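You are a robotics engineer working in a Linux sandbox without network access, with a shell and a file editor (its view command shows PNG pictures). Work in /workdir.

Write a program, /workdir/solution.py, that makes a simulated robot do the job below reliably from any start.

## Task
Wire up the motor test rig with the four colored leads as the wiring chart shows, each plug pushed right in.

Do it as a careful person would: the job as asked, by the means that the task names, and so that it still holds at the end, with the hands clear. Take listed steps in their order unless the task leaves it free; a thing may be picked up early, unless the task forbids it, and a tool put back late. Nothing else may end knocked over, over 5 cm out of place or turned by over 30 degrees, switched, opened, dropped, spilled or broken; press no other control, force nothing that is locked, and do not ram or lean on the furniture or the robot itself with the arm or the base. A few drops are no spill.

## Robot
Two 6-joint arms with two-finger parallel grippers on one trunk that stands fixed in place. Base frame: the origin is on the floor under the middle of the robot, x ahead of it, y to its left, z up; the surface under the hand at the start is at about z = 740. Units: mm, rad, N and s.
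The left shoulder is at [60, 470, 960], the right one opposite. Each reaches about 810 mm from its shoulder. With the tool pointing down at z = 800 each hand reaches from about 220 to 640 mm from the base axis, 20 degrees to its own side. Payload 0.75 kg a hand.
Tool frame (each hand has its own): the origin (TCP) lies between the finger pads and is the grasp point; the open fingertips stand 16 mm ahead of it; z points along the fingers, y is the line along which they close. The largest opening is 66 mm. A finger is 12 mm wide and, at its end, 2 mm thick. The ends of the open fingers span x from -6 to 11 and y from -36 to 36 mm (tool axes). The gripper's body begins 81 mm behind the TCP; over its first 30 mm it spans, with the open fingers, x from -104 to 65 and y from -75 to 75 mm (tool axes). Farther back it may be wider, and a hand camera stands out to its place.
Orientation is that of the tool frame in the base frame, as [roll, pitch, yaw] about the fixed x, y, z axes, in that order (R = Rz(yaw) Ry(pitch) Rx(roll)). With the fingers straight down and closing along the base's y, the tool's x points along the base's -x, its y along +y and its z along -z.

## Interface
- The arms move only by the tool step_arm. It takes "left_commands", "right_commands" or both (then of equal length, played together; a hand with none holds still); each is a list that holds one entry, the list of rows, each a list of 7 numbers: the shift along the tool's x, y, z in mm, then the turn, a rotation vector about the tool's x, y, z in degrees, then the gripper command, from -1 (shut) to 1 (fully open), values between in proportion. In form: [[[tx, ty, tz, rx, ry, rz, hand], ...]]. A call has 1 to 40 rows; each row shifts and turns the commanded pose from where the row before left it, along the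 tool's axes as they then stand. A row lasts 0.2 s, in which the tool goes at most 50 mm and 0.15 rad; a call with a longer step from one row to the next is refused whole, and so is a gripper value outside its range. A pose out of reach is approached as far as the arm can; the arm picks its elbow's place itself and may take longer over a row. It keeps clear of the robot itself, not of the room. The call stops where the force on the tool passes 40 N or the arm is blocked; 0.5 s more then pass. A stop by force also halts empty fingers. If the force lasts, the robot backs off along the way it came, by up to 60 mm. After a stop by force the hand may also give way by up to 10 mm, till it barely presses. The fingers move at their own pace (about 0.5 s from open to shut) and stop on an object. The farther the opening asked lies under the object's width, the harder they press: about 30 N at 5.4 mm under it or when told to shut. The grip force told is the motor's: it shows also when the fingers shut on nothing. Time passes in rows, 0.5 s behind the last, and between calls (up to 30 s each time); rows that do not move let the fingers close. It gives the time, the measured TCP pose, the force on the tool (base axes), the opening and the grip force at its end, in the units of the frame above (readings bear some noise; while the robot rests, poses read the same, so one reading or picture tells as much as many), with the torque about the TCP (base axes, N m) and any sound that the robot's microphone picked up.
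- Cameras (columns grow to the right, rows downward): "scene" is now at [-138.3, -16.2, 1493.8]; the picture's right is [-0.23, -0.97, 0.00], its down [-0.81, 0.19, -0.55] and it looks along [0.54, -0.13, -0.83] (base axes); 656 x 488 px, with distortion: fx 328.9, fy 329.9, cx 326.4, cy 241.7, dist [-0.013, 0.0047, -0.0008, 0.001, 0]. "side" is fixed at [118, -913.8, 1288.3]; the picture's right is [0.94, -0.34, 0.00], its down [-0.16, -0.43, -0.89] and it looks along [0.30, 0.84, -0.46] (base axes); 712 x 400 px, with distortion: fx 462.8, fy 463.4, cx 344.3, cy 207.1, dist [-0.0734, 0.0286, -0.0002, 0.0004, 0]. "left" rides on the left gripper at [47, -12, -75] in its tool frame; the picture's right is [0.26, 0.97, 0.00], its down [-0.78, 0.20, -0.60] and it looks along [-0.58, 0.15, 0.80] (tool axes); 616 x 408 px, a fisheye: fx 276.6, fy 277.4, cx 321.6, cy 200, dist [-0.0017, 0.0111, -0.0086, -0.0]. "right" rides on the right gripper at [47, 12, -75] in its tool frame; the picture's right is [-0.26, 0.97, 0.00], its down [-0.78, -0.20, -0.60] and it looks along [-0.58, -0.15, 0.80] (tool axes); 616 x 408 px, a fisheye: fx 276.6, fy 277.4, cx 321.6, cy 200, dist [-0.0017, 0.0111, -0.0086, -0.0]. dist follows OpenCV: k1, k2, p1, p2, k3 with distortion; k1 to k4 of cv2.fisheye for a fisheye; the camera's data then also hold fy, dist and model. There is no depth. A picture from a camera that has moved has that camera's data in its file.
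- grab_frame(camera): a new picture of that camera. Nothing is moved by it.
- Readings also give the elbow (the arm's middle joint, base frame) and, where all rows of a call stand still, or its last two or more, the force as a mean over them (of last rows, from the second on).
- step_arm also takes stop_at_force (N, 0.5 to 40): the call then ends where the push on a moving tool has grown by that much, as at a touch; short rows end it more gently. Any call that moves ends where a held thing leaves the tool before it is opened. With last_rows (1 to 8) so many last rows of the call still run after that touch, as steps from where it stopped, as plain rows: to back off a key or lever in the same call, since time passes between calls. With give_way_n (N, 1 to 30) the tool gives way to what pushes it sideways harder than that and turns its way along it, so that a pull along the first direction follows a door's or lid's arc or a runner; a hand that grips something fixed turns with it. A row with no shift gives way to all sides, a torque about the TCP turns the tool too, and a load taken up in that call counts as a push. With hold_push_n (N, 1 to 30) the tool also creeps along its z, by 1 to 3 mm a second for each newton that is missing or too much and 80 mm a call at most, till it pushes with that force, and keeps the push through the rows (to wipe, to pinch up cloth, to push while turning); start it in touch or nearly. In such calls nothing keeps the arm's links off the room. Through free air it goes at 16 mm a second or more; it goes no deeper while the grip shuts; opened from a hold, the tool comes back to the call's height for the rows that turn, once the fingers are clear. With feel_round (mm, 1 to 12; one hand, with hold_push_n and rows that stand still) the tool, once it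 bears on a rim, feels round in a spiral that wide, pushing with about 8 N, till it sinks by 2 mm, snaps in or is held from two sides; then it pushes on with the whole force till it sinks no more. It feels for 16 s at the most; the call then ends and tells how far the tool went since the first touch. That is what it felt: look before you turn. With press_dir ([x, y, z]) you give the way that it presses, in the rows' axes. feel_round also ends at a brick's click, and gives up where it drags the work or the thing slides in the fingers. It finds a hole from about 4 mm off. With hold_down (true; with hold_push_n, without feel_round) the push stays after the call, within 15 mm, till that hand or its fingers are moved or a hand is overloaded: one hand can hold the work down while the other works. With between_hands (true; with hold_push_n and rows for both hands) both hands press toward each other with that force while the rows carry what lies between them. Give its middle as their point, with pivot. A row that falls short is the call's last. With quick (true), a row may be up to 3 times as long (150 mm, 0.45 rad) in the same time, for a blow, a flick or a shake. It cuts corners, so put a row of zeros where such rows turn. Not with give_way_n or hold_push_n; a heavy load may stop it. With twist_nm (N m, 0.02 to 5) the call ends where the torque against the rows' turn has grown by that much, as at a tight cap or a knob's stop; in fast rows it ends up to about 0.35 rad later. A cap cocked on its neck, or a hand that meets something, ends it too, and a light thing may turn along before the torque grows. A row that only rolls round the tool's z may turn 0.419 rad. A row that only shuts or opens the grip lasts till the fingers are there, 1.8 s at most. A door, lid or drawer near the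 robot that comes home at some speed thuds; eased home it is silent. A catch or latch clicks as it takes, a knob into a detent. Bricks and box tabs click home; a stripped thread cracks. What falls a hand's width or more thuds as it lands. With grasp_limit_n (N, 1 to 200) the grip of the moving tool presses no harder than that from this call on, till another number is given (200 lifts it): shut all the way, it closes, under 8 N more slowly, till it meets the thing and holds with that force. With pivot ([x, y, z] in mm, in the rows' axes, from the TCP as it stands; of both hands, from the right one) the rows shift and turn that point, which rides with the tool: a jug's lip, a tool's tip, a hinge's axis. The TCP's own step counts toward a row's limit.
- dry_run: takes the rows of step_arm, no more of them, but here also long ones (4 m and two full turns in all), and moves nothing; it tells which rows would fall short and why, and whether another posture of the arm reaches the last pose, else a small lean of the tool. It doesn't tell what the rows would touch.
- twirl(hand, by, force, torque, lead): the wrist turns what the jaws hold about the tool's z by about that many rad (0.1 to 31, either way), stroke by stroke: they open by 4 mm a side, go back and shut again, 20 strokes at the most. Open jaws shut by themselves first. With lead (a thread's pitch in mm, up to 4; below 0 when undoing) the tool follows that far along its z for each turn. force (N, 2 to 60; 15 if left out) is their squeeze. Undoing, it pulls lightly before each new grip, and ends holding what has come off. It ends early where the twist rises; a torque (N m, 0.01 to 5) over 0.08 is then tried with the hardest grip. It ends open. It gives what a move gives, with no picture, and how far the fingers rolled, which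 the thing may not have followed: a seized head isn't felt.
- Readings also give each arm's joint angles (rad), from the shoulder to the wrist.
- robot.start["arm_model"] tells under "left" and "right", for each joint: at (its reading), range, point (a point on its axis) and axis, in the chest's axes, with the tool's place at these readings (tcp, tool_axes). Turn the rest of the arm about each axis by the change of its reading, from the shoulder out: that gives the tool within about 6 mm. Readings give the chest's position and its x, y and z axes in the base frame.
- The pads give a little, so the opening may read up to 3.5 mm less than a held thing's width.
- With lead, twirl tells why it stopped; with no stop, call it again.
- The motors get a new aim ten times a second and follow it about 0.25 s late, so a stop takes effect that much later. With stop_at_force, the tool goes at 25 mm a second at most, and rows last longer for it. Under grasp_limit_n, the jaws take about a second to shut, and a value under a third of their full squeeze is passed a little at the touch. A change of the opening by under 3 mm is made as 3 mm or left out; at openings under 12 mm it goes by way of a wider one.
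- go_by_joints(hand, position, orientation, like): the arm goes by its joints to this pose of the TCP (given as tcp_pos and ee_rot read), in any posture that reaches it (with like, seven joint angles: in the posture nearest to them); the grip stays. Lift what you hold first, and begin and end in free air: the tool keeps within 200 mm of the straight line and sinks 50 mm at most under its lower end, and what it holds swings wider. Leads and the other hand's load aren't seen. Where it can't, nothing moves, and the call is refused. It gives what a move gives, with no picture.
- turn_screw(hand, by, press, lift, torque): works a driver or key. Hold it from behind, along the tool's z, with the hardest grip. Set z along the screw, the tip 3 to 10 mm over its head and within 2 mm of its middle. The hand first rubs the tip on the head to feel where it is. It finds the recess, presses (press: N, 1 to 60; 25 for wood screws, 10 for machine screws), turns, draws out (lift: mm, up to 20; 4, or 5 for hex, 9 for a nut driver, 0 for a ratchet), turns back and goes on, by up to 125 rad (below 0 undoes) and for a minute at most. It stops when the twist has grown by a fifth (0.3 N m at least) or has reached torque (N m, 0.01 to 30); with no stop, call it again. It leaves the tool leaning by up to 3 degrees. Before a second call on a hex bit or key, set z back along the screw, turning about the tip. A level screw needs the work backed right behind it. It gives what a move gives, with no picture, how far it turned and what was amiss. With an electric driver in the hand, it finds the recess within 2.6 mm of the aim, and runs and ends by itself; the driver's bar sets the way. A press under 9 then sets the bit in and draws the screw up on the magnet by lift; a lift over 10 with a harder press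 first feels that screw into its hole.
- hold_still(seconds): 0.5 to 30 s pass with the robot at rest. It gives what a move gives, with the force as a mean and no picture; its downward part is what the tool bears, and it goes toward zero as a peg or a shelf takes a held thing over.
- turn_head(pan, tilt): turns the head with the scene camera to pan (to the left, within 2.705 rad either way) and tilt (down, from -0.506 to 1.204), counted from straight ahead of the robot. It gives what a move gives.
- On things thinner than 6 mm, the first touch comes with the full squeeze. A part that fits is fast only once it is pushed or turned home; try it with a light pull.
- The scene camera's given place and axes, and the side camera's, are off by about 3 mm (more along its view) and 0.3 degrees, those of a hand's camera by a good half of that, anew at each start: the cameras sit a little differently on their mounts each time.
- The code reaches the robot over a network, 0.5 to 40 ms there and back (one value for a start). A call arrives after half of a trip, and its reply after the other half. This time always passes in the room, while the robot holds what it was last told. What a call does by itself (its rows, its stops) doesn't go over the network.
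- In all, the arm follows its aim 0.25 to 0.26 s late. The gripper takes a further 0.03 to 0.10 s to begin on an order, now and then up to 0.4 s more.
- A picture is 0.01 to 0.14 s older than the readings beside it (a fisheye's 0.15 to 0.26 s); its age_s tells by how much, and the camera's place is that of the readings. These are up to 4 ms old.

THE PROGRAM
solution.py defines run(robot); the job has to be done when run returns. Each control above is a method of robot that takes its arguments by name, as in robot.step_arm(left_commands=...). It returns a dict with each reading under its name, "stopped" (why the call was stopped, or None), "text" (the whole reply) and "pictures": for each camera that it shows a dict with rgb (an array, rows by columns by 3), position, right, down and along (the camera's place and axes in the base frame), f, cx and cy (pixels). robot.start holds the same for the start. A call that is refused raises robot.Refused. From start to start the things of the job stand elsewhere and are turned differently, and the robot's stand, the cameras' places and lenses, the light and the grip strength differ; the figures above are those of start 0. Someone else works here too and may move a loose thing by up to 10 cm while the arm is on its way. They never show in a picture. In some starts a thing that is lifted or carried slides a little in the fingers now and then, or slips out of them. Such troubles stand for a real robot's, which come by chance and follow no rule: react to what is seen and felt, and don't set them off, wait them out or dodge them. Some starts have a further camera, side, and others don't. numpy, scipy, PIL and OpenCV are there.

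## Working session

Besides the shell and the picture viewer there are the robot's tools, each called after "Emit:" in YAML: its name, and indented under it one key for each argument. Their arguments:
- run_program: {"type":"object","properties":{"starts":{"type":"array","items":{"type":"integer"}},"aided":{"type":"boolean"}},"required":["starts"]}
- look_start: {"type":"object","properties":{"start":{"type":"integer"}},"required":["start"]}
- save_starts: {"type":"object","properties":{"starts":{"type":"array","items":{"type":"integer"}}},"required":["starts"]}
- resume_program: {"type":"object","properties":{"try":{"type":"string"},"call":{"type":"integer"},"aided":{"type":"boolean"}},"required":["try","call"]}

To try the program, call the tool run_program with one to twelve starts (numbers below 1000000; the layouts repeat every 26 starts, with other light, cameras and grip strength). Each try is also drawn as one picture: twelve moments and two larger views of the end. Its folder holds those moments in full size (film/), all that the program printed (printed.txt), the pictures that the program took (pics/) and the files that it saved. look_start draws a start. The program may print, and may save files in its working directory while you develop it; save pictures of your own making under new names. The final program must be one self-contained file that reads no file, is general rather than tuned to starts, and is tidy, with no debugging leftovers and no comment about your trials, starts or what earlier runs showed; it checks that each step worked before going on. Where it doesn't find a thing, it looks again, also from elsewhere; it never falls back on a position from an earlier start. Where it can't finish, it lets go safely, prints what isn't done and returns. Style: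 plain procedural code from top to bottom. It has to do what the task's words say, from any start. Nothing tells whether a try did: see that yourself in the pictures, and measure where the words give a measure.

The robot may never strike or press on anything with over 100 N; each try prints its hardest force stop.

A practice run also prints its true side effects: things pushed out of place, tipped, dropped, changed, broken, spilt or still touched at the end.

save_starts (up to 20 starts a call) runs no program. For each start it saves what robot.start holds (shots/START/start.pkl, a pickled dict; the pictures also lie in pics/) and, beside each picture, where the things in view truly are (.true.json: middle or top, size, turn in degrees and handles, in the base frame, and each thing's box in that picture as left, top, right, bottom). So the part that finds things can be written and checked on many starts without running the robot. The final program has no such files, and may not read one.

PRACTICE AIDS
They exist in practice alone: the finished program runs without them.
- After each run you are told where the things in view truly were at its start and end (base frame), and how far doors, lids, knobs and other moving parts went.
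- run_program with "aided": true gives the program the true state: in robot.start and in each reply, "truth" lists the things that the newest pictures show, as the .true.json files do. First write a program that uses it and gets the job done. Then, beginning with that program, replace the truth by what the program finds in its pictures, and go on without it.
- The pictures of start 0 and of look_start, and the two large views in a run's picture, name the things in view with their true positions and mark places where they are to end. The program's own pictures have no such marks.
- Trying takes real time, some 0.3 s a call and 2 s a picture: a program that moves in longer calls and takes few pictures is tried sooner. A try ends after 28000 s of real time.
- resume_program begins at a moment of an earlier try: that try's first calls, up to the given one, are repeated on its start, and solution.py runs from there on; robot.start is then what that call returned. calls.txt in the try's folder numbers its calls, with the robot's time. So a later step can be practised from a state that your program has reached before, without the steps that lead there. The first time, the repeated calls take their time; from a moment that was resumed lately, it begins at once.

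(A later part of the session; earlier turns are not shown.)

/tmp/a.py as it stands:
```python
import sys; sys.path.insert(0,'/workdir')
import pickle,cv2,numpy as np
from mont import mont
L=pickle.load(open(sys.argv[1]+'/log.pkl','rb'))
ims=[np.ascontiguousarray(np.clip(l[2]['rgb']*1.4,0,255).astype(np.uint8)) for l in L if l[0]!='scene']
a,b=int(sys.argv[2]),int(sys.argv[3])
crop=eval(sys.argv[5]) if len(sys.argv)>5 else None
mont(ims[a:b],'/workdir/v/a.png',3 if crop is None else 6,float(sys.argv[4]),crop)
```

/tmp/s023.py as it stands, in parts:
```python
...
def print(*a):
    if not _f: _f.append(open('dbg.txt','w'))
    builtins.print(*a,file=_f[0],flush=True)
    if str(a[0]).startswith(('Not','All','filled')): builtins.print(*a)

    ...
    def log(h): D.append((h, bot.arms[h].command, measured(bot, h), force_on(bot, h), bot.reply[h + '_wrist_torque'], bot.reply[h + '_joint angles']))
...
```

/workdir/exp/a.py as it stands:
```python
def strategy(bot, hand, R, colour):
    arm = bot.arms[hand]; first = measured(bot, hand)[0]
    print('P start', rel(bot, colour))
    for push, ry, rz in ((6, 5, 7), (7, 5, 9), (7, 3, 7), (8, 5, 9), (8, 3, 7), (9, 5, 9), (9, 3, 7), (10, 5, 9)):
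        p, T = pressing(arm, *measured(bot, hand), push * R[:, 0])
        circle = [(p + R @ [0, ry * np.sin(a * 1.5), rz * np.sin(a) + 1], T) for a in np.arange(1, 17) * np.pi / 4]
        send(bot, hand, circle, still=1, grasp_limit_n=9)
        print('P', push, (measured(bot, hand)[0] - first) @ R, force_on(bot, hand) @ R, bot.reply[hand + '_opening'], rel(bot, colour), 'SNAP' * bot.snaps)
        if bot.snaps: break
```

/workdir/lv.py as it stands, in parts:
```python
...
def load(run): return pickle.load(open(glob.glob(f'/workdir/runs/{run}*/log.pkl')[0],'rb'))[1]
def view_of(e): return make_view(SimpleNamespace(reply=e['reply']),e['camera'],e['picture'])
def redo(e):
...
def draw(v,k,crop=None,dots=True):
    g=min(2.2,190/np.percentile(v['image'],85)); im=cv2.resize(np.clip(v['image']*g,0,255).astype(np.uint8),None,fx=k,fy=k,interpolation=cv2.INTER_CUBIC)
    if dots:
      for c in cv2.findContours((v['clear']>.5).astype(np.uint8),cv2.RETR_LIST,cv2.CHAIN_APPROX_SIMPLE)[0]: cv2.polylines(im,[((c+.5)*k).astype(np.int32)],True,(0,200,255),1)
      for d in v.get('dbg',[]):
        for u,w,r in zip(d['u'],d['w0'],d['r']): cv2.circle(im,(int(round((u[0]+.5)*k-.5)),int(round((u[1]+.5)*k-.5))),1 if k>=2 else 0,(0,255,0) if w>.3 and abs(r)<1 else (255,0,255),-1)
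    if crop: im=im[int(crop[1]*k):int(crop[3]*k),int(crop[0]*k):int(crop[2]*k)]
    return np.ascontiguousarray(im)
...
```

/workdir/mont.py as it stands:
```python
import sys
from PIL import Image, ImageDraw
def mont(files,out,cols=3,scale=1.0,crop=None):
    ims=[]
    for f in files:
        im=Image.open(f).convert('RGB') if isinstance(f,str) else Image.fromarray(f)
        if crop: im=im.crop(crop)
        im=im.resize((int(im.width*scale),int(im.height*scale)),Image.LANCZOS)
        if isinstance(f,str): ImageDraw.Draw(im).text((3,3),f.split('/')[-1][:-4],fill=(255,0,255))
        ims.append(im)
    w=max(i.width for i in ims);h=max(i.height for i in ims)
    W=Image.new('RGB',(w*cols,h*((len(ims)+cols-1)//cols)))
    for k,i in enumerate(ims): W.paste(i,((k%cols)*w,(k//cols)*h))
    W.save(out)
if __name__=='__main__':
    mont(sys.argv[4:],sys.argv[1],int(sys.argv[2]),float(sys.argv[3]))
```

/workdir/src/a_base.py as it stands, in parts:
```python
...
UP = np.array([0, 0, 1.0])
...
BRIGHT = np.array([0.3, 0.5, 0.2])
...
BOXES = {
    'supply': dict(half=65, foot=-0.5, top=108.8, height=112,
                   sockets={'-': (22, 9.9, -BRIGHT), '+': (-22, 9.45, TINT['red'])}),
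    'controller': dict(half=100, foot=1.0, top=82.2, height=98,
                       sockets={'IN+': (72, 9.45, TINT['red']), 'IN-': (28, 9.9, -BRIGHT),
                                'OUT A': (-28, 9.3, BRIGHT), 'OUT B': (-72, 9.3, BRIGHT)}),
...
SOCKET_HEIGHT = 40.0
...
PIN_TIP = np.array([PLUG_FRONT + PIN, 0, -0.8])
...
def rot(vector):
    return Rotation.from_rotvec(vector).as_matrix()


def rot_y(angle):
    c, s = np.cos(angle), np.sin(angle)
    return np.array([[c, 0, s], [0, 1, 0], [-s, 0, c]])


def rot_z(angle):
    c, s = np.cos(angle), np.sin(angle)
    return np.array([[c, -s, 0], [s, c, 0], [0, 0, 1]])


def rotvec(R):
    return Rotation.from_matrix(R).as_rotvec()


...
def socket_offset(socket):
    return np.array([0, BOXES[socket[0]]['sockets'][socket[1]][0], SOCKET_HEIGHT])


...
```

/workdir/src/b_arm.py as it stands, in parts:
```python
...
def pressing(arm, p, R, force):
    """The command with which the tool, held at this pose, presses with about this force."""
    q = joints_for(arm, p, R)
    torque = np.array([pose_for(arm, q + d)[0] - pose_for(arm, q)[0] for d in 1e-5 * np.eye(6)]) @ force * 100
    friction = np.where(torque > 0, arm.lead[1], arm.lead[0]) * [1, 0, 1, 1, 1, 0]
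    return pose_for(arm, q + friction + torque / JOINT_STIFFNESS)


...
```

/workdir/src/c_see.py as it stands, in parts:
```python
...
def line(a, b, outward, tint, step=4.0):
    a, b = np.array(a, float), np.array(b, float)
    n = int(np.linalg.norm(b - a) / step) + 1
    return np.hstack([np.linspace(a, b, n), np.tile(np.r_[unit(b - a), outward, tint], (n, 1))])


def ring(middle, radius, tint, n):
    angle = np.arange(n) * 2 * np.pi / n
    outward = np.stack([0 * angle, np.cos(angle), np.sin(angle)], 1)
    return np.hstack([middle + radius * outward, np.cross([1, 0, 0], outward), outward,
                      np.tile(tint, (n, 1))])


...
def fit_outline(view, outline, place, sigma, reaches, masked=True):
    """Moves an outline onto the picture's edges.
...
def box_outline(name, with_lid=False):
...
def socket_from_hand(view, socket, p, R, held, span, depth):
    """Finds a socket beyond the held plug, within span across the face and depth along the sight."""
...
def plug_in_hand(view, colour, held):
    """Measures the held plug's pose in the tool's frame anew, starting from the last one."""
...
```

```bash
cd /workdir; for d in runs/030*; do echo $d $(stat -c %y $d/dbg.txt | cut -c12-19); grep -E "^(P|RESULT|STOP|     in)" $d/dbg.txt | sed 's/  */ /g' | cut -c1-150; done
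```

```text
runs/030_start1 19:31:12
 in 0 0 -0.4:-1 1.7:-1 3.2:-1 6.4:-1 6.5:-2 9.2:-5 11.3:-5 [11.3 1.2 -1.5] [-5. -1.4 1.9] blu[ 443 -155 781]/-93/88
STOP 59.0 51
P start gap 11 z1 yaw 0 tilt -2 box [0 0 0]
P 6 [ 4.3 -0.4 -1.9] [-1.4 1.8 -1.8] 10.5 gap 7 z0 yaw 1 tilt 1 box [0 0 0] 
P 7 [ 7.9 0.2 -3.6] [-5.2 0.2 1.4] 10.5 gap 6 z-1 yaw 0 tilt 2 box [0 0 0] 
P 7 [10.2 0.6 -3.5] [-9.1 -2. 2.2] 10.5 gap 5 z-1 yaw -1 tilt 2 box [0 0 0] 
P 8 [14.6 0. -4.8] [-4.8 0.4 -1.2] 10.5 gap 5 z-1 yaw 0 tilt 1 box [0 0 0] 
P 8 [18. 0.2 -4.8] [-7. -0.6 1.2] 10.5 gap 4 z-1 yaw 0 tilt 1 box [0 0 0] 
P 9 [23.9 -1.6 -5.9] [-4.2 0.4 -2.2] 10.5 gap 6 z-1 yaw 0 tilt 1 box [ 1 -1 1] 
P 9 [27.5 -1. -5.9] [-8. -2.3 2.1] 10.5 gap 5 z0 yaw 0 tilt 1 box [ 1 -1 1] 
P 10 [36.5 -6.4 -5.2] [-7.4 -4.8 1.4] 10.5 gap 5 z0 yaw -2 tilt 1 box [ 6 -4 4] 
runs/030_start2 19:43:14
 in 0 0 -0.5:-2 -0.2:-7 [-0.2 0.7 -0.3] [-6.7 -3.2 4.3] blu[437 -77 778]/-92/91
 in 0 0 -0.4:-1 1.2:-1 3.7:-1 4.9:-5 5.9:-8 [ 5.9 -0.4 -0.6] [-8.4 -6.6 4.3] blu[442 -77 779]/-93/92
 in 0 -1.5 -6.1:-6 -5.9:-10 [-5.9 2.4 -4.4] [-9.9 -5.7 3.9] blu[436 -76 771]/-93/95
 in 0 1.5 0.1:0 3.2:-1 3.8:-7 [ 3.8 -0.5 0.8] [-6.9 -6.6 5.4] blu[440 -77 777]/-93/96
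 in 1.5 0 -3.7:-0 -3.6:-5 -3.5:-8 [-3.5 3.9 -2. ] [-8.4 -4.3 2.2] blu[436 -74 773]/-92/97
 in -1.5 0 -0.7:0 1.0:-1 3.7:-1 3.8:-3 3.9:-5 4.7:-12 [ 4.7 -0.4 -0.3] [-12. -4.4 5.7] blu[440 -77 776]/-92/98
 in 0 -3 -4.1:-7 [-4.1 0.5 -3.6] [-6.5 -3.6 3.4] blu[437 -77 769]/-93/100
 in 0 3 -0.5:0 1.1:-1 3.0:-1 3.8:-5 4.0:-9 [ 4. -0.6 0.6] [-8.9 -5.6 5. ] blu[440 -77 775]/-93/100
RESULT not in
 in 0 0 -0.3:-0 2.1:-1 2.2:-7 [ 2.2 0.5 -1. ] [-6.6 -4.1 2.3] blu[437 -77 779]/-92/91
 in 0 0 -0.6:0 -0.1:-4 0.2:-6 0.4:-11 [ 0.4 0.6 -1. ] [-11.3 -6.3 5.4] blu[437 -77 778]/-92/92
 in 0 -1.5 -2.4:-1 -2.3:-6 -2.2:-8 [-2.2 2.1 -4.3] [-7.6 -1.9 2.1] blu[436 -76 774]/-91/93
 in 0 1.5 -1.2:-0 1.1:-0 3.0:-1 4.4:-0 5.1:-3 6.0:-7 [ 6. -0.7 -0.4] [-7.1 -4.3 3.7] blu[441 -77 778]/-92/93
 in 1.5 0 -4.5:-3 -4.3:-6 -4.0:-9 [-4. 5.2 -3. ] [-9.4 -4.6 2.2] blu[436 -74 773]/-91/93
 in -1.5 0 -0.7:-0 1.2:-0 2.5:-2 4.7:-3 5.2:-8 [ 5.2 -0.7 -0.4] [-7.7 -4.8 4.9] blu[441 -77 778]/-91/94
 in 0 -3 -5.5:-5 -5.0:-7 [-5. 2. -5.1] [-7.3 -5.3 3.6] blu[436 -76 770]/-92/94
 in 0 3 0.4:-0 1.6:-1 1.8:-2 4.5:-2 5.4:-6 6.2:-9 [ 6.2 -1.1 -0.5] [-8.7 -4.9 3.8] blu[441 -77 778]/-92/94
RESULT not in
 in 0 0 -0.2:-0 1.4:-2 3.7:-5 5.1:-7 [ 5.1 -0.2 -0.5] [-7.4 -6.2 4.8] blu[441 -77 780]/-92/90
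 in 0 0 -5.5:-5 -5.0:-10 [-5. 3.1 -2.9] [-10.4 -4.6 4. ] blu[436 -75 774]/-91/91
 in 0 -1.5 -0.3:-0 0.5:-3 0.4:-7 [ 0.4 2.6 -3.4] [-7.4 -1.2 2.9] blu[436 -75 776]/-91/91
 in 0 1.5 -0.8:0 1.1:-1 3.6:-1 4.9:-3 6.1:-7 [ 6.1 -0.6 -0.6] [-7.4 -5.5 2.6] blu[442 -77 780]/-91/91
 in 1.5 0 -5.4:-2 -5.0:-7 [-5. 3.7 -2.2] [-6.6 -2.8 2.8] blu[436 -75 774]/-91/91
 in -1.5 0 -0.2:-1 1.8:-1 4.3:-2 5.0:-5 6.5:-8 [ 6.5 -0.7 -0.2] [-7.6 -4.7 4.4] blu[442 -77 779]/-92/91
 in 0 -3 -5.7:-4 -5.3:-9 [-5.3 0.8 -4.6] [-8.9 -5. 4.9] blu[436 -78 771]/-92/92
 in 0 3 -0.5:0 1.3:-1 1.3:0 4.8:-3 5.4:-6 5.8:-9 [ 5.8 -0.5 -0.1] [-9.1 -5.2 3.4] blu[442 -77 779]/-92/92
RESULT not in
runs/030_start3 19:30:59
 in 0 0 0.1:0 1.8:0 4.2:-0 4.3:1 7.3:-7 [ 7.3 0.6 -1.5] [-7.2 -5.6 3.1] blu[475 -70 780]/-90/90
STOP 57.7 51
P start gap 13 z0 yaw -1 tilt 0 box [0 0 0]
P 6 [ 7. -1. -1.3] [-5.1 -2.8 -2.1] 10.5 gap 6 z-1 yaw 0 tilt 2 box [0 0 0] 
P 7 [14.3 -3.8 -2.8] [-7.9 -5.4 -2.2] 10.5 gap 7 z-1 yaw -2 tilt 2 box [ 2 -2 2] 
P 7 [18.4 -4.7 -3.2] [-10. -3.2 1.2] 10.5 gap 6 z-1 yaw -2 tilt 1 box [ 3 -2 2] 
P 8 [ 30.6 -11.6 -4.2] [-5.5 -4.7 -4. ] 10.8 gap 6 z0 yaw -2 tilt 1 box [ 9 -5 5] 
P 8 [ 40.1 -17.7 -4.1] [-10.4 -7.3 -0.9] 11.2 gap 7 z0 yaw -2 tilt 0 box [14 -8 8] 
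P 9 [ 52.1 -23. -4.9] [-2.1 0.3 -3.4] 12.0 gap 8 z0 yaw -3 tilt 1 box [ 18 -10 11] 
P 9 [ 63.6 -27.1 -2.1] [-7.8 -2. 1.6] 11.8 gap 8 z0 yaw -3 tilt 0 box [ 22 -13 14] 
P 10 [ 72.5 -31.7 -2.3] [-8.9 -3.8 -3.9] 12.2 gap 9 z0 yaw -4 tilt 0 box [ 27 -15 17] 
runs/030_start4 19:30:52
 in 0 0 -0.3:0 1.9:0 2.5:-1 5.5:-1 7.2:-4 7.9:-7 [ 7.9 0.4 -1.1] [-6.7 -2.1 4.1] blu[ 475 -163 779]/-88/91
STOP 58.6 52
P start gap 12 z-1 yaw 0 tilt 1 box [0 0 0]
P 6 [ 6. -0.4 -0.1] [-3.7 0.4 -1.3] 10.4 gap 7 z-1 yaw 0 tilt 2 box [0 0 0] 
P 7 [10.6 -0.8 -1.1] [-7.1 -1.9 -1.8] 10.4 gap 5 z-1 yaw 0 tilt 1 box [0 0 0] 
P 7 [15.1 -1.5 -0.8] [-8.2 -1.8 -0.2] 10.4 gap 6 z0 yaw -1 tilt 1 box [1 0 1] 
P 8 [20.6 -3. -0.9] [-6.3 -1.3 -3.3] 10.4 gap 5 z0 yaw 0 tilt 1 box [ 1 -1 1] 
P 8 [27.4 -8. -0.3] [-8.2 -4.9 1.4] 10.6 gap 7 z0 yaw -2 tilt 0 box [ 5 -3 4] 
P 9 [ 35.7 -14.2 -1.1] [-4.7 -2.9 -1.1] 11.1 gap 5 z0 yaw -2 tilt 0 box [ 8 -6 6] 
P 9 [ 42.4 -18.2 -0.2] [-8. -3.3 -0.7] 11.6 gap 6 z0 yaw -2 tilt -1 box [11 -8 8] 
P 10 [ 52.4 -23.8 -0.3] [-1.9 -1.7 -4.1] 11.7 gap 7 z0 yaw -2 tilt 0 box [ 15 -10 11] 
runs/030_start5 19:32:13
 in 0 0 -1.5:-0 1.0:-1 3.1:-1 3.8:-3 4.7:-8 [ 4.7 0.4 -0.7] [-7.6 -5.1 3.7] blu[427 -74 782]/-98/86
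 in 0 0 -3.7:-4 -3.5:-8 [-3.5 1.5 0.3] [-7.7 -4.7 3.9] blu[423 -73 779]/-99/89
 in 0 -1.5 -0.0:1 -0.3:-1 -0.3:-5 -0.2:-6 -0.0:-7 [-0. 3.5 -5.6] [-7.3 -2.3 1.8] blu[422 -70 775]/-98/90
 in 0 1.5 -0.3:-3 1.3:-4 2.2:-4 4.4:-4 4.7:-5 7.2:-6 7.7:-8 [ 7.7 -0.8 -1.5] [-8.3 -7.3 6.6] blu[428 -74 780]/-99/90
STOP 92.2 91
P start gap 13 z0 yaw -2 tilt 0 box [0 0 0]
P 6 [ 5.5 -1. -1.1] [-5.1 -3.2 -0.5] 10.5 gap 8 z-1 yaw 0 tilt 2 box [0 0 0] 
P 7 [ 9.7 -2. -2.7] [-6.1 -0.3 -2.7] 10.5 gap 7 z-1 yaw 0 tilt 2 box [0 0 0] 
P 7 [11.5 -1.5 -3.2] [-8.9 -2.3 -0.3] 10.5 gap 7 z-1 yaw -1 tilt 2 box [0 0 0] 
P 8 [16.9 -3.4 -5.4] [-5.4 -0.5 -2. ] 10.5 gap 7 z-1 yaw 0 tilt 2 box [ 1 -1 1] 
P 8 [19.1 -3.2 -6.2] [-7.4 -1.2 -0.9] 10.5 gap 7 z-1 yaw -1 tilt 2 box [ 1 -1 1] 
P 9 [28.5 -8.4 -7.4] [-4. -2.1 -2.5] 10.5 gap 7 z0 yaw 0 tilt 1 box [ 4 -4 3] 
P 9 [ 34.5 -11.7 -7.7] [-8.4 -0.8 0.6] 10.5 gap 6 z0 yaw -1 tilt 1 box [ 6 -6 4] 
P 10 [ 43. -18. -7.3] [-9.4 -5.3 -0.1] 10.5 gap 6 z0 yaw -2 tilt 1 box [ 10 -10 7] 
runs/030_start6 19:31:21
 in 0 0 -1.1:0 2.3:-1 3.8:0 5.6:-3 6.7:-3 7.0:-5 7.8:-8 [ 7.8 -0. -1.3] [-8.2 -6. 4.3] blu[ 496 -118 779]/-101/93
STOP 56.7 52
P start gap 13 z-1 yaw 0 tilt 3 box [0 0 0]
P 6 [ 6.7 -0.8 0.2] [-2.9 -0.5 -2.5] 10.4 gap 7 z-1 yaw 1 tilt 2 box [0 0 0] 
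P 7 [14.1 -3.5 -1. ] [-2.7 -1.5 -2.6] 10.4 gap 7 z0 yaw 0 tilt 1 box [ 1 -2 2] 
P 7 [17.7 -2.8 -1. ] [-7.9 -3.4 -0. ] 10.4 gap 6 z0 yaw -1 tilt 1 box [ 1 -2 2] 
P 8 [27.7 -7.9 -1.9] [-6.5 -4.3 -2. ] 10.4 gap 7 z0 yaw -2 tilt 1 box [ 5 -5 4] 
P 8 [ 33.7 -10.6 -2.3] [-9.3 -3.1 3.9] 10.7 gap 7 z0 yaw -2 tilt 0 box [ 8 -6 6] 
P 9 [ 43.5 -15.8 -1.9] [-6.2 -4.6 -0. ] 10.9 gap 8 z0 yaw -2 tilt 1 box [14 -9 9] 
P 9 [ 49.7 -18.4 -2.4] [-8.4 -2.8 2. ] 11.2 gap 7 z0 yaw -3 tilt 0 box [ 17 -10 11] 
P 10 [ 61.1 -24.3 -1.2] [-6.3 -4. 1. ] 11.7 gap 8 z0 yaw -4 tilt 1 box [ 23 -14 15] 
runs/030_start8 19:35:27
 in 0 0 -2.6:-5 -2.2:-6 -1.7:-9 [-1.7 2. -0.5] [-9.2 -5.5 4.7] blu[456 -60 777]/-90/93
 in 0 0 -1.3:-1 1.1:-2 3.0:-3 3.2:-6 3.9:-10 [ 3.9 1. -0.2] [-9.6 -5.3 5.3] blu[460 -61 777]/-90/96
 in 0 -1.5 -4.8:-4 -4.4:-8 [-4.4 3.2 -4.1] [-7.8 -4.9 2.9] blu[456 -59 770]/-90/99
 in 0 1.5 -0.8:-0 0.9:-1 3.5:-2 3.6:-5 3.7:-10 [3.7 0.3 0.1] [-10.1 -5.3 4.7] blu[459 -61 776]/-90/99
 in 1.5 0 -3.2:-3 -2.9:-7 [-2.9 2.5 -0.6] [-7.5 -4.9 3.2] blu[456 -60 773]/-90/102
 in -1.5 0 -0.5:-0 2.7:1 3.7:-2 3.8:-4 4.2:-9 [ 4.2 0.4 -1.1] [-9.4 -3.7 5.5] blu[460 -61 773]/-91/104
 in 0 -3 -4.7:-5 -4.2:-7 [-4.2 1.7 -5. ] [-6.9 -4.7 2.9] blu[457 -61 766]/-91/108
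 in 0 3 -1.4:-1 1.2:-1 3.2:-2 3.3:-6 3.6:-9 [3.6 0.1 1.6] [-9.2 -6.1 3.5] blu[461 -62 771]/-90/108
RESULT not in
 in 0 0 -0.6:-0 2.0:-0 3.4:-1 5.9:-1 7.2:-2 8.4:-5 11.5:-6 [11.5 -1. -1.7] [-5.6 -3.1 1. ] blu[464 -61 780]/-89/89
STOP 198.1 201
P start gap 9 z0 yaw 0 tilt -1 box [0 0 0]
P 6 [ 5. -0.9 -2.1] [-6.1 -1.7 -0.9] 10.4 gap 5 z-1 yaw 1 tilt 2 box [0 0 0] 
P 7 [11.6 -2. -4.1] [-3.3 -1. -0.9] 10.4 gap 8 z-1 yaw 0 tilt 2 box [1 0 1] 
P 7 [17.9 -1.9 -4.7] [-6.1 -3. -1.5] 10.4 gap 7 z-1 yaw 0 tilt 1 box [1 0 1] 
P 8 [24.4 -2.1 -4.1] [-7.3 -3. -0.4] 10.4 gap 7 z-1 yaw 0 tilt 1 box [ 1 -1 1] 
P 8 [30.9 -4.8 -3.8] [-11.6 -4.6 5.7] 10.4 gap 7 z0 yaw -2 tilt 1 box [ 5 -1 3] 
P 9 [38.8 -7.9 -3.4] [-8.4 -5.5 -1.8] 10.4 gap 7 z0 yaw -3 tilt 1 box [10 -1 6] 
P 9 [ 45.3 -12.1 -3.5] [-14.4 -8.3 4. ] 10.8 gap 8 z0 yaw -3 tilt 0 box [14 -3 8] 
P 10 [ 54.4 -16. -3.3] [-8.4 -2.1 2.4] 10.8 gap 8 z0 yaw -4 tilt 1 box [20 -4 11] 
runs/030_start9 19:31:19
 in 0 0 0.4:0 3.4:0 4.7:4 7.1:-1 7.1:3 9.5:-5 10.0:-9 [10. -1.5 -1.5] [-9.4 8.3 3.7] blu[421 -16 779]/-92/92
STOP 60.6 54
P start gap 13 z-1 yaw 1 tilt 2 box [0 0 0]
P 6 [ 8.6 -0.9 -0.3] [-1.2 -6.5 2.2] 10.5 gap 6 z0 yaw 1 tilt 1 box [ 0 -1 0] 
P 7 [14.6 -2.8 -2. ] [ -0.9 -10.9 2.7] 10.5 gap 6 z-1 yaw 0 tilt 1 box [ 1 -2 1] 
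P 7 [19.4 -5.1 -2.9] [-4.9 -2.4 1.5] 10.5 gap 7 z-1 yaw 0 tilt 1 box [ 3 -3 2] 
P 8 [26.2 -7.7 -3.5] [ -0.9 -11.5 1.7] 10.5 gap 6 z-1 yaw 0 tilt 1 box [ 5 -4 3] 
P 8 [31.1 -9.9 -4. ] [-6.8 -1.1 0.2] 10.5 gap 6 z0 yaw -2 tilt 1 box [ 7 -5 5] 
P 9 [ 38. -13.5 -3.3] [ -1.2 -13.2 3.5] 10.5 gap 6 z0 yaw -2 tilt 1 box [10 -6 7] 
P 9 [ 42.9 -16.8 -3.3] [ -2.4 -12.4 1.8] 10.8 gap 6 z0 yaw -2 tilt 0 box [13 -7 8] 
P 10 [ 49.8 -19.1 -3. ] [ 0.6 -16. 1.3] 10.8 gap 6 z0 yaw -2 tilt 0 box [18 -8 10] 
```

```bash
cd /workdir
cat > aim.py <<'EOF'
"aim accuracy against truth: python aim.py RUN.."
from lv import *
NAMES={'supply':'bench supply','controller':'speed controller','motor':'motor stand'}
def true_error(e):
    t=e['tag']; T=e['reply'].get('truth',[]); tcp=np.array(e['reply'][e['camera']+'_tcp_pos'])
    P=[x for x in T if x['name']==t[1]+' plug' and np.linalg.norm(x['centre']-tcp)<40]; B=[x for x in T if x['name']==NAMES[t[2][0]]]
    if not P or not B: return None
    P,B=P[0],B[0]; Q=rot_z(np.radians(B['yaw']+90))
    hole=np.array([*B['centre'][:2],740.])-(59.5 if t[2][0]=='supply' else 65)*Q[:,0]+Q@socket_offset(t[2])
    tip=P['centre']+rot_z(np.radians(P['yaw']+90))@rot_y(np.radians(90-P['tilt']))@[30,0,0]
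    return (tip-hole)@Q, P['yaw']-B['yaw'], P['tilt']-90
def looks(runs):
    for r in runs:
        for f in sorted(glob.glob(f'runs/{r}*/log.pkl')):
            L=pickle.load(open(f,'rb'))[1]; n=0
            for i,e in enumerate(L):
                n=n+1 if e['tag'][0]=='socket' else 0
                if n: yield f[5:-8],i,n,e
if __name__=='__main__':
    for f,i,n,e in looks(sys.argv[1:]):
        if n!=3: continue
        te=true_error(e); t=e['tag']; v=view_of(e)
        if te is None: continue
        h,s1=plug_in_hand(v,t[1],t[5]); p,s2=socket_from_hand(v,t[2],t[3],t[4],h,3,.5); p2,_=socket_from_hand(v,t[2],t[3],t[4],h,3,20)
        tcp,T=v['tool']; tip=tcp+T@(h[0]+h[1]@PIN_TIP); o=np.degrees(rotvec(t[4].T@T@h[1]))
        print(f,i,t[1][:3],t[2][1],'est-true',(tip-p)@t[4]-te[0],'free',(tip-p2)@t[4]-te[0],'yaw %.1f pitch %.1f'%(o[2]-te[1],-o[1]-te[2]),'%.2f %.2f'%(s1,s2))
EOF
python aim.py 029 030 | sed 's/  */ /g'; python lv.py 029_start0 | cut -c1-400
```

```text
029_start0 8 red IN+ est-true [ 3.9 -0.3 -0.4] free [ 4.5 -0.4 -0.7] yaw -0.5 pitch 3.1 0.93 1.00
029_start0 32 red + est-true [-6.5 0.1 0.6] free [-4.5 0.4 0. ] yaw 0.1 pitch -1.0 0.68 0.98
029_start0 44 red IN+ est-true [ 5.1 0.6 -1.8] free [ 5.3 0.6 -1.9] yaw 0.3 pitch 4.4 0.93 1.00
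029_start0 54 blu OUT B est-true [ 3.1 -0.2 -1.4] free [ 2.7 -0.2 -1.2] yaw 0.1 pitch 2.8 0.91 0.88
029_start0 64 blu M1 est-true [ 2. -0. -0.] free [1.2 0.2 0.5] yaw 1.0 pitch 4.0 0.87 0.77
029_start0 74 yel OUT A est-true [ 3.2 1.3 -1.2] free [ 3.4 1.2 -1.3] yaw 0.1 pitch 2.3 0.96 0.83
029_start0 84 yel M2 est-true [ 2. 0.1 -0.8] free [ 1.7 0.1 -0.6] yaw -0.0 pitch 3.3 0.87 0.79
029_start0 94 bla IN- est-true [-0.9 -0.2 -9.4] free [-0.7 -0.2 -9.6] yaw -2.7 pitch -13.2 0.87 0.86
029_start0 118 bla IN- est-true [ 2.7 -0.3 -1.5] free [ 2.7 -0.3 -1.5] yaw -1.0 pitch 1.3 0.76 1.00
029_start0 136 bla - est-true [-0.3 -0.7 -0.4] free [-1. -0.9 0.1] yaw 0.2 pitch 2.4 0.76 0.98
029_start1 8 red IN+ est-true [ 3. -0.7 -0.7] free [ 2.6 -0.7 -0.5] yaw 0.3 pitch 2.5 0.93 0.98
029_start1 18 red + est-true [ 1.4 -0.3 -0.4] free [ 1.5 -0.3 -0.5] yaw -0.5 pitch 1.3 0.88 1.00
029_start1 28 blu OUT B est-true [ 6.2 -0.9 -3.4] free [ 1.5 0. -1.4] yaw -0.4 pitch -1.2 0.83 0.87
029_start1 37 blu OUT B est-true [ 3.2 -0. -1.7] free [ 3.9 -0.1 -2. ] yaw -1.2 pitch -1.0 0.80 0.88
029_start1 46 blu OUT B est-true [ 5.2 -1. -2.7] free [ 4.9 -1. -2.5] yaw -0.3 pitch -0.8 0.89 0.85
029_start1 55 blu M1 est-true [ 2.5 -0.3 -1.7] free [ 6.6 -1.1 -3.7] yaw 0.4 pitch 1.0 0.86 0.78
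029_start1 65 blu OUT B est-true [ 2.8 -1.6 -1.2] free [ 3.8 -1.8 -1.8] yaw -0.0 pitch 0.5 0.88 0.89
029_start1 78 yel M2 est-true [ 2.1 -1.5 -0.2] free [ 3. -1.6 -0.7] yaw -0.0 pitch 3.0 0.97 0.87
029_start1 88 yel OUT A est-true [ 1.9 1. -0.2] free [ 1.7 1.1 -0.1] yaw -0.0 pitch 2.8 0.92 0.97
030_start1 8 blu OUT B est-true [ 3.9 -1. -0.7] free [ 4.9 -1.2 -1.2] yaw 0.7 pitch 3.0 0.86 0.95
030_start2 8 blu OUT B est-true [-2.1 0.6 1.4] free [ 0.7 0.1 -0.1] yaw 0.2 pitch 2.2 0.96 1.00
030_start2 33 blu OUT B est-true [ 0. 0.7 -0.5] free [ 3.5 0. -2.2] yaw 0.7 pitch 0.7 0.93 0.90
030_start2 57 blu OUT B est-true [-0.3 0.1 1.4] free [ 2.4 -0.3 0. ] yaw 0.4 pitch 2.4 0.87 1.00
030_start3 8 blu OUT B est-true [ 1. -0.8 -0.4] free [ 2.1 -1. -1. ] yaw 0.9 pitch 0.5 0.88 0.76
030_start4 8 blu OUT B est-true [ 0.5 0.2 -0.8] free [ 1.7 -0.1 -1.4] yaw 0.2 pitch -0.3 0.88 0.95
030_start5 8 blu OUT B est-true [ 0.2 -0.3 -0.2] free [ 0.5 -0.3 -0.3] yaw 1.4 pitch 3.4 0.84 0.86
030_start6 8 blu OUT B est-true [ 1.4 -0. -0.7] free [ 2.4 -0.2 -1.2] yaw -0.0 pitch 1.6 0.95 0.80
030_start8 8 blu OUT B est-true [-3.8 2.2 1.7] free [ 1.5 0.8 -0.5] yaw 0.8 pitch 2.4 0.89 0.90
030_start8 32 blu OUT B est-true [ 1.5 -0.2 -1.2] free [ 3.5 -0.7 -2.2] yaw 0.7 pitch 1.1 0.99 0.94
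030_start9 8 blu OUT B est-true [ 4.6 1. -1.4] free [ 3. 0.7 -0.7] yaw -1.0 pitch 0.6 0.91 0.88
0:survey 1:hover 2:near 3:near 4:held 5:box 6:socket 7:socket 8:socket 9:socket 10:socket 11:socket 12:socket 13:socket 14:socket 15:socket 16:socket 17:socket 18:socket 19:socket 20:socket 21:socket 22:socket 23:socket 24:survey 25:hover 26:near 27:near 28:held 29:box 30:socket 31:socket 32:socket 33:socket 34:socket 35:check 36:survey 37:hover 38:near 39:near 40:held 41:box 42:socket 43:socket 4
```

```bash
cd /workdir && cat > /tmp/v.py <<'EOF'
import sys; sys.path.insert(0,'/workdir')
from lv import *
ims=[]
for r,i in (('029_start0',8),('029_start0',32),('029_start0',94),('029_start0',84),('030_start8',8),('029_start1',28)):
    e=load(r)[i]; v,o=redo(e); ims.append(draw(v,1.5,(130,10,510,290)))
mont(ims,'/workdir/v/a.png',3)
EOF
python /tmp/v.py
```

```text
(no output)
```

View /workdir/v/a.png

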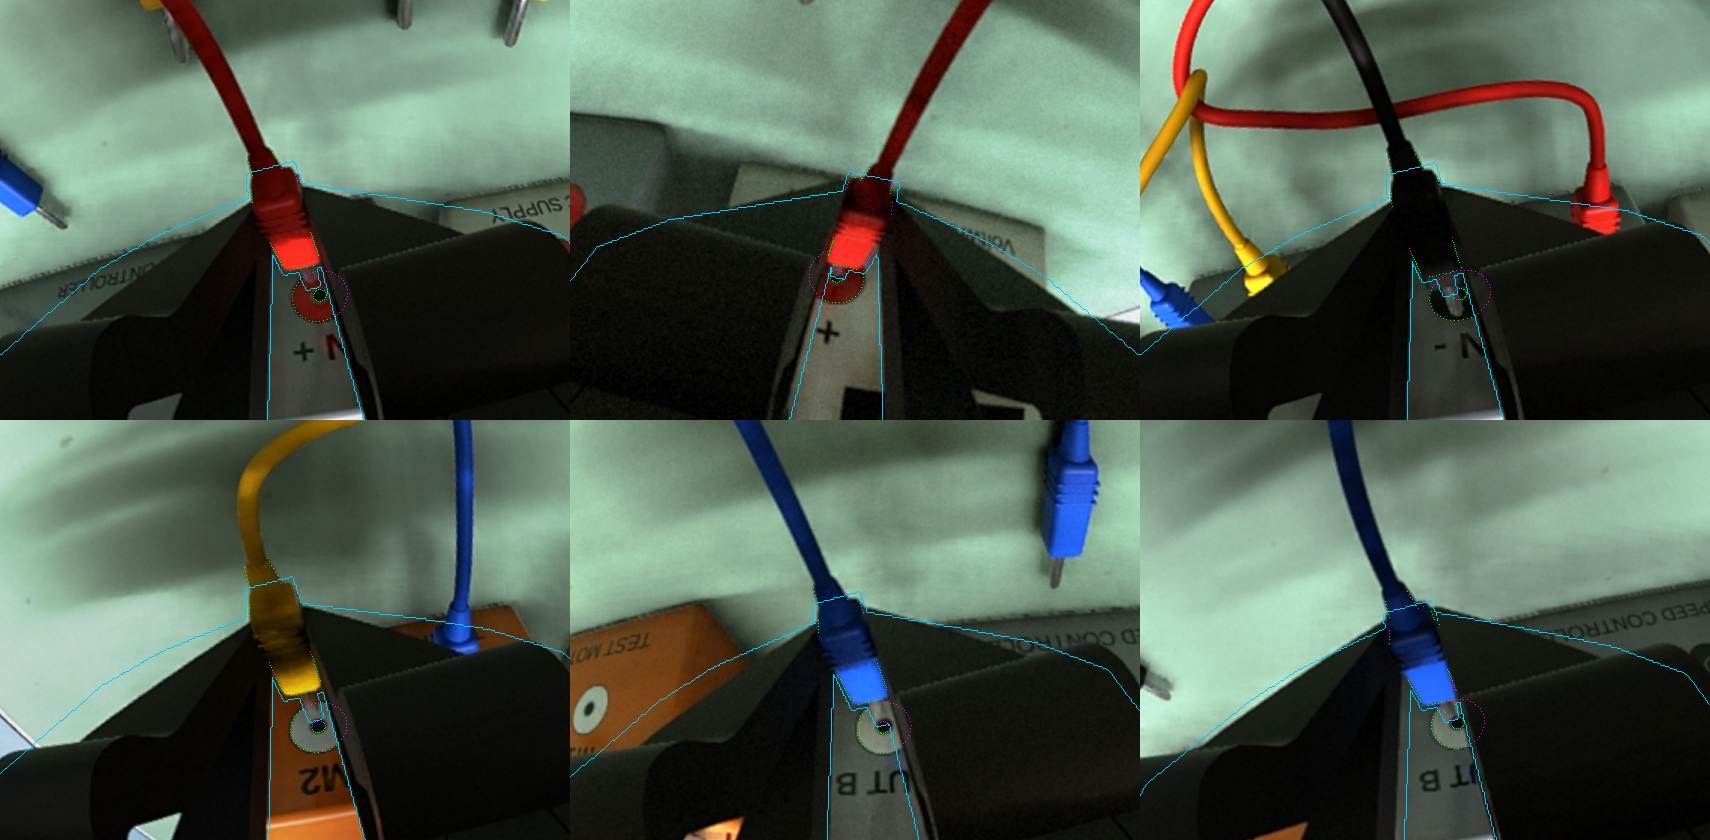

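```bash
cd /workdir && cat > /tmp/w.py <<'EOF'
import sys; sys.path.insert(0,'/workdir')
from aim import *
def face(view, socket, p, R, held, span, so=0.015):
    p, share = socket_from_hand(view, socket, p, R, held, span, 3)
    _, radius, tint = BOXES[socket[0]]['sockets'][socket[1]]
    whole = box_outline(socket[0]); whole[:, :3] -= socket_offset(socket)
    whole = whole[np.linalg.norm(whole[:, :3], axis=1) > 12]
    b = BOXES[socket[0]]
    top = line((0, -12, b['top'] - SOCKET_HEIGHT), (0, 12, b['top'] - SOCKET_HEIGHT), UP, -BRIGHT, 1)
    outline = np.vstack([ring(np.zeros(3), radius, tint, 48), ring(np.zeros(3), 2.2, -BRIGHT, 20), whole, top])
    return fit_outline(view, outline, lambda x: (p + x[:3], rot(x[3:]) @ R), [4, 4, 4, so, so, so], [6, 4, 3, 2, 1.5, 1.5])
if __name__=='__main__':
  rows={}
  for f,i,n,e in looks(['029','030']):
    if n>3: continue
    te=true_error(e); t=e['tag']
    if te is None or (f,i-n)==('029_start0',91): continue
    v=view_of(e); h,s1=plug_in_hand(v,t[1],t[5]); tcp,T=v['tool']; tip=tcp+T@(h[0]+h[1]@PIN_TIP)
    p2,_=socket_from_hand(v,t[2],t[3],t[4],h,12 if n==1 else 5,20)
    p,Q,s=face(v,t[2],t[3],t[4],h,12 if n==1 else 5); o=np.degrees(rotvec(Q.T@T@h[1])); o0=np.degrees(rotvec(t[4].T@T@h[1]))
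    rows.setdefault(n,[]).append(np.r_[(tip-p2)@t[4]-te[0],(tip-p)@Q-te[0],o0[2]-te[1],-o0[1]-te[2],o[2]-te[1],-o[1]-te[2],s*10])
    if n==2: print(f,i,t[1][:3],t[2][1],rows[n][-1][[0,2,3,4,5,7,9,10]])
  for n,r in rows.items():
    r=np.array(r); print(n,len(r),np.median(r,0),1.48*np.median(abs(r-np.median(r,0)),0))
EOF
python /tmp/w.py | sed 's/  */ /g'; python lv.py 029_start0 4,28,40,50,70,90,114,132 z | cut -c1-100
```

```text
029_start0 7 red IN+ [ 3.2 -1.2 1. -0.1 -0.1 2.8 2.8 9.7]
029_start0 31 red + [-5.2 0.4 -6.3 -0.3 0.7 -1.5 -1.8 9.5]
029_start0 43 red IN+ [ 4.7 -0.6 2.5 1.4 0.5 5. 4.9 9.9]
029_start0 53 blu OUT B [ 6.3 -3.1 2.2 -0.2 -1.2 1.8 1.9 7. ]
029_start0 63 blu M1 [ 1.5 0.1 1.4 -0. 0.2 3.6 3.6 8.6]
029_start0 73 yel OUT A [ 3.4 -1.2 0.6 1.1 -0. 2.6 2.5 8.4]
029_start0 83 yel M2 [ 2. -0.3 1.3 0.7 0.1 3.2 3.2 8.6]
029_start0 117 bla IN- [ 2.2 -1.2 1.4 0.6 -0.8 0.7 0.7 8.9]
029_start0 135 bla - [-0.4 -0.8 -0.9 -0.8 -0.5 1.4 1.6 9.5]
029_start1 7 red IN+ [ 3.1 -0.4 1.4 -0.9 0.5 2.2 2.1 8.7]
029_start1 17 red + [ 1.6 -0.9 -0.1 -0.3 -0.4 1.1 1. 9.8]
029_start1 27 blu OUT B [ 8.2 -3.6 4.1 -1.3 -1.9 -1.1 -1.2 7.9]
029_start1 36 blu OUT B [ 3.4 -2.3 1.6 0.4 -1.5 -2.4 -2.4 7.9]
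029_start1 45 blu OUT B [ 6.4 -3.4 3.1 -0.5 -2. -0.9 -0.9 7.9]
029_start1 54 blu M1 [ 1.3 -1.1 1.6 -0.7 -1.2 0.5 0.5 9.5]
029_start1 64 blu OUT B [ 3.6 -2.1 3.1 -1.2 -2.1 -2.7 -2.9 8.5]
029_start1 77 yel M2 [ 2.3 -0.6 1.6 -0.8 -0.2 3.3 3.4 8.8]
029_start1 87 yel OUT A [ 1.7 -0.3 -0. 0.5 0.5 1.8 1.5 8.2]
030_start1 7 blu OUT B [ 4.1 -0.7 2.9 -0.2 -0.3 1.8 2.2 8. ]
030_start2 7 blu OUT B [ 3.5 -0.8 0.6 0.8 0.5 2.1 1.7 7.2]
030_start2 32 blu OUT B [ 3.5 -1.6 1.4 -0.1 -0.7 0.3 0.5 7.2]
030_start2 56 blu OUT B [ 0.4 0.6 1.3 -0.3 0.1 2.5 2.2 7.5]
030_start3 7 blu OUT B [ 2.7 -0.6 0.8 -0.4 0.3 1.1 1.3 7.1]
030_start4 7 blu OUT B [-0.4 0.3 -1.2 0.5 0.6 -0.4 -0.2 7.8]
030_start5 7 blu OUT B [-0.2 -0.6 0.8 -0.3 -1. 2.9 2.8 8.9]
030_start6 7 blu OUT B [ 2.8 -0.6 0.7 0.1 0.2 0.6 0.6 7.7]
030_start8 7 blu OUT B [-2.7 1.2 -1.8 1.7 0.9 2.8 2.6 7.7]
030_start8 31 blu OUT B [ 4.2 -2.1 -0.9 0.6 0.1 0.1 -0.4 8.1]
030_start9 7 blu OUT B [ 0.7 -0.1 3.4 0.4 -0.5 -0. 0. 7.9]
1 29 [ 2.1 0.3 -0.4 1.1 0.2 0.3 0. 1.1 -0.2 1.3 9.1] [1.8 1. 1. 1. 1.2 1.2 0.5 2.2 0.5 1.9 1. ]
2 29 [ 2.7 -0.2 -0.7 1.3 -0.1 -0.1 0.1 1.4 0.2 1.5 8.2] [1.8 0.7 0.7 1.1 0.9 0.9 0.5 2. 0.3 1.6 0.8]
3 29 [ 2.6 -0.2 -1. 1.4 -0.1 -0.3 0.1 2.2 0.3 2.1 8.2] [1.6 0.8 0.8 1.4 0.6 0.6 0.5 1.6 0.4 1.4 1. ]
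```

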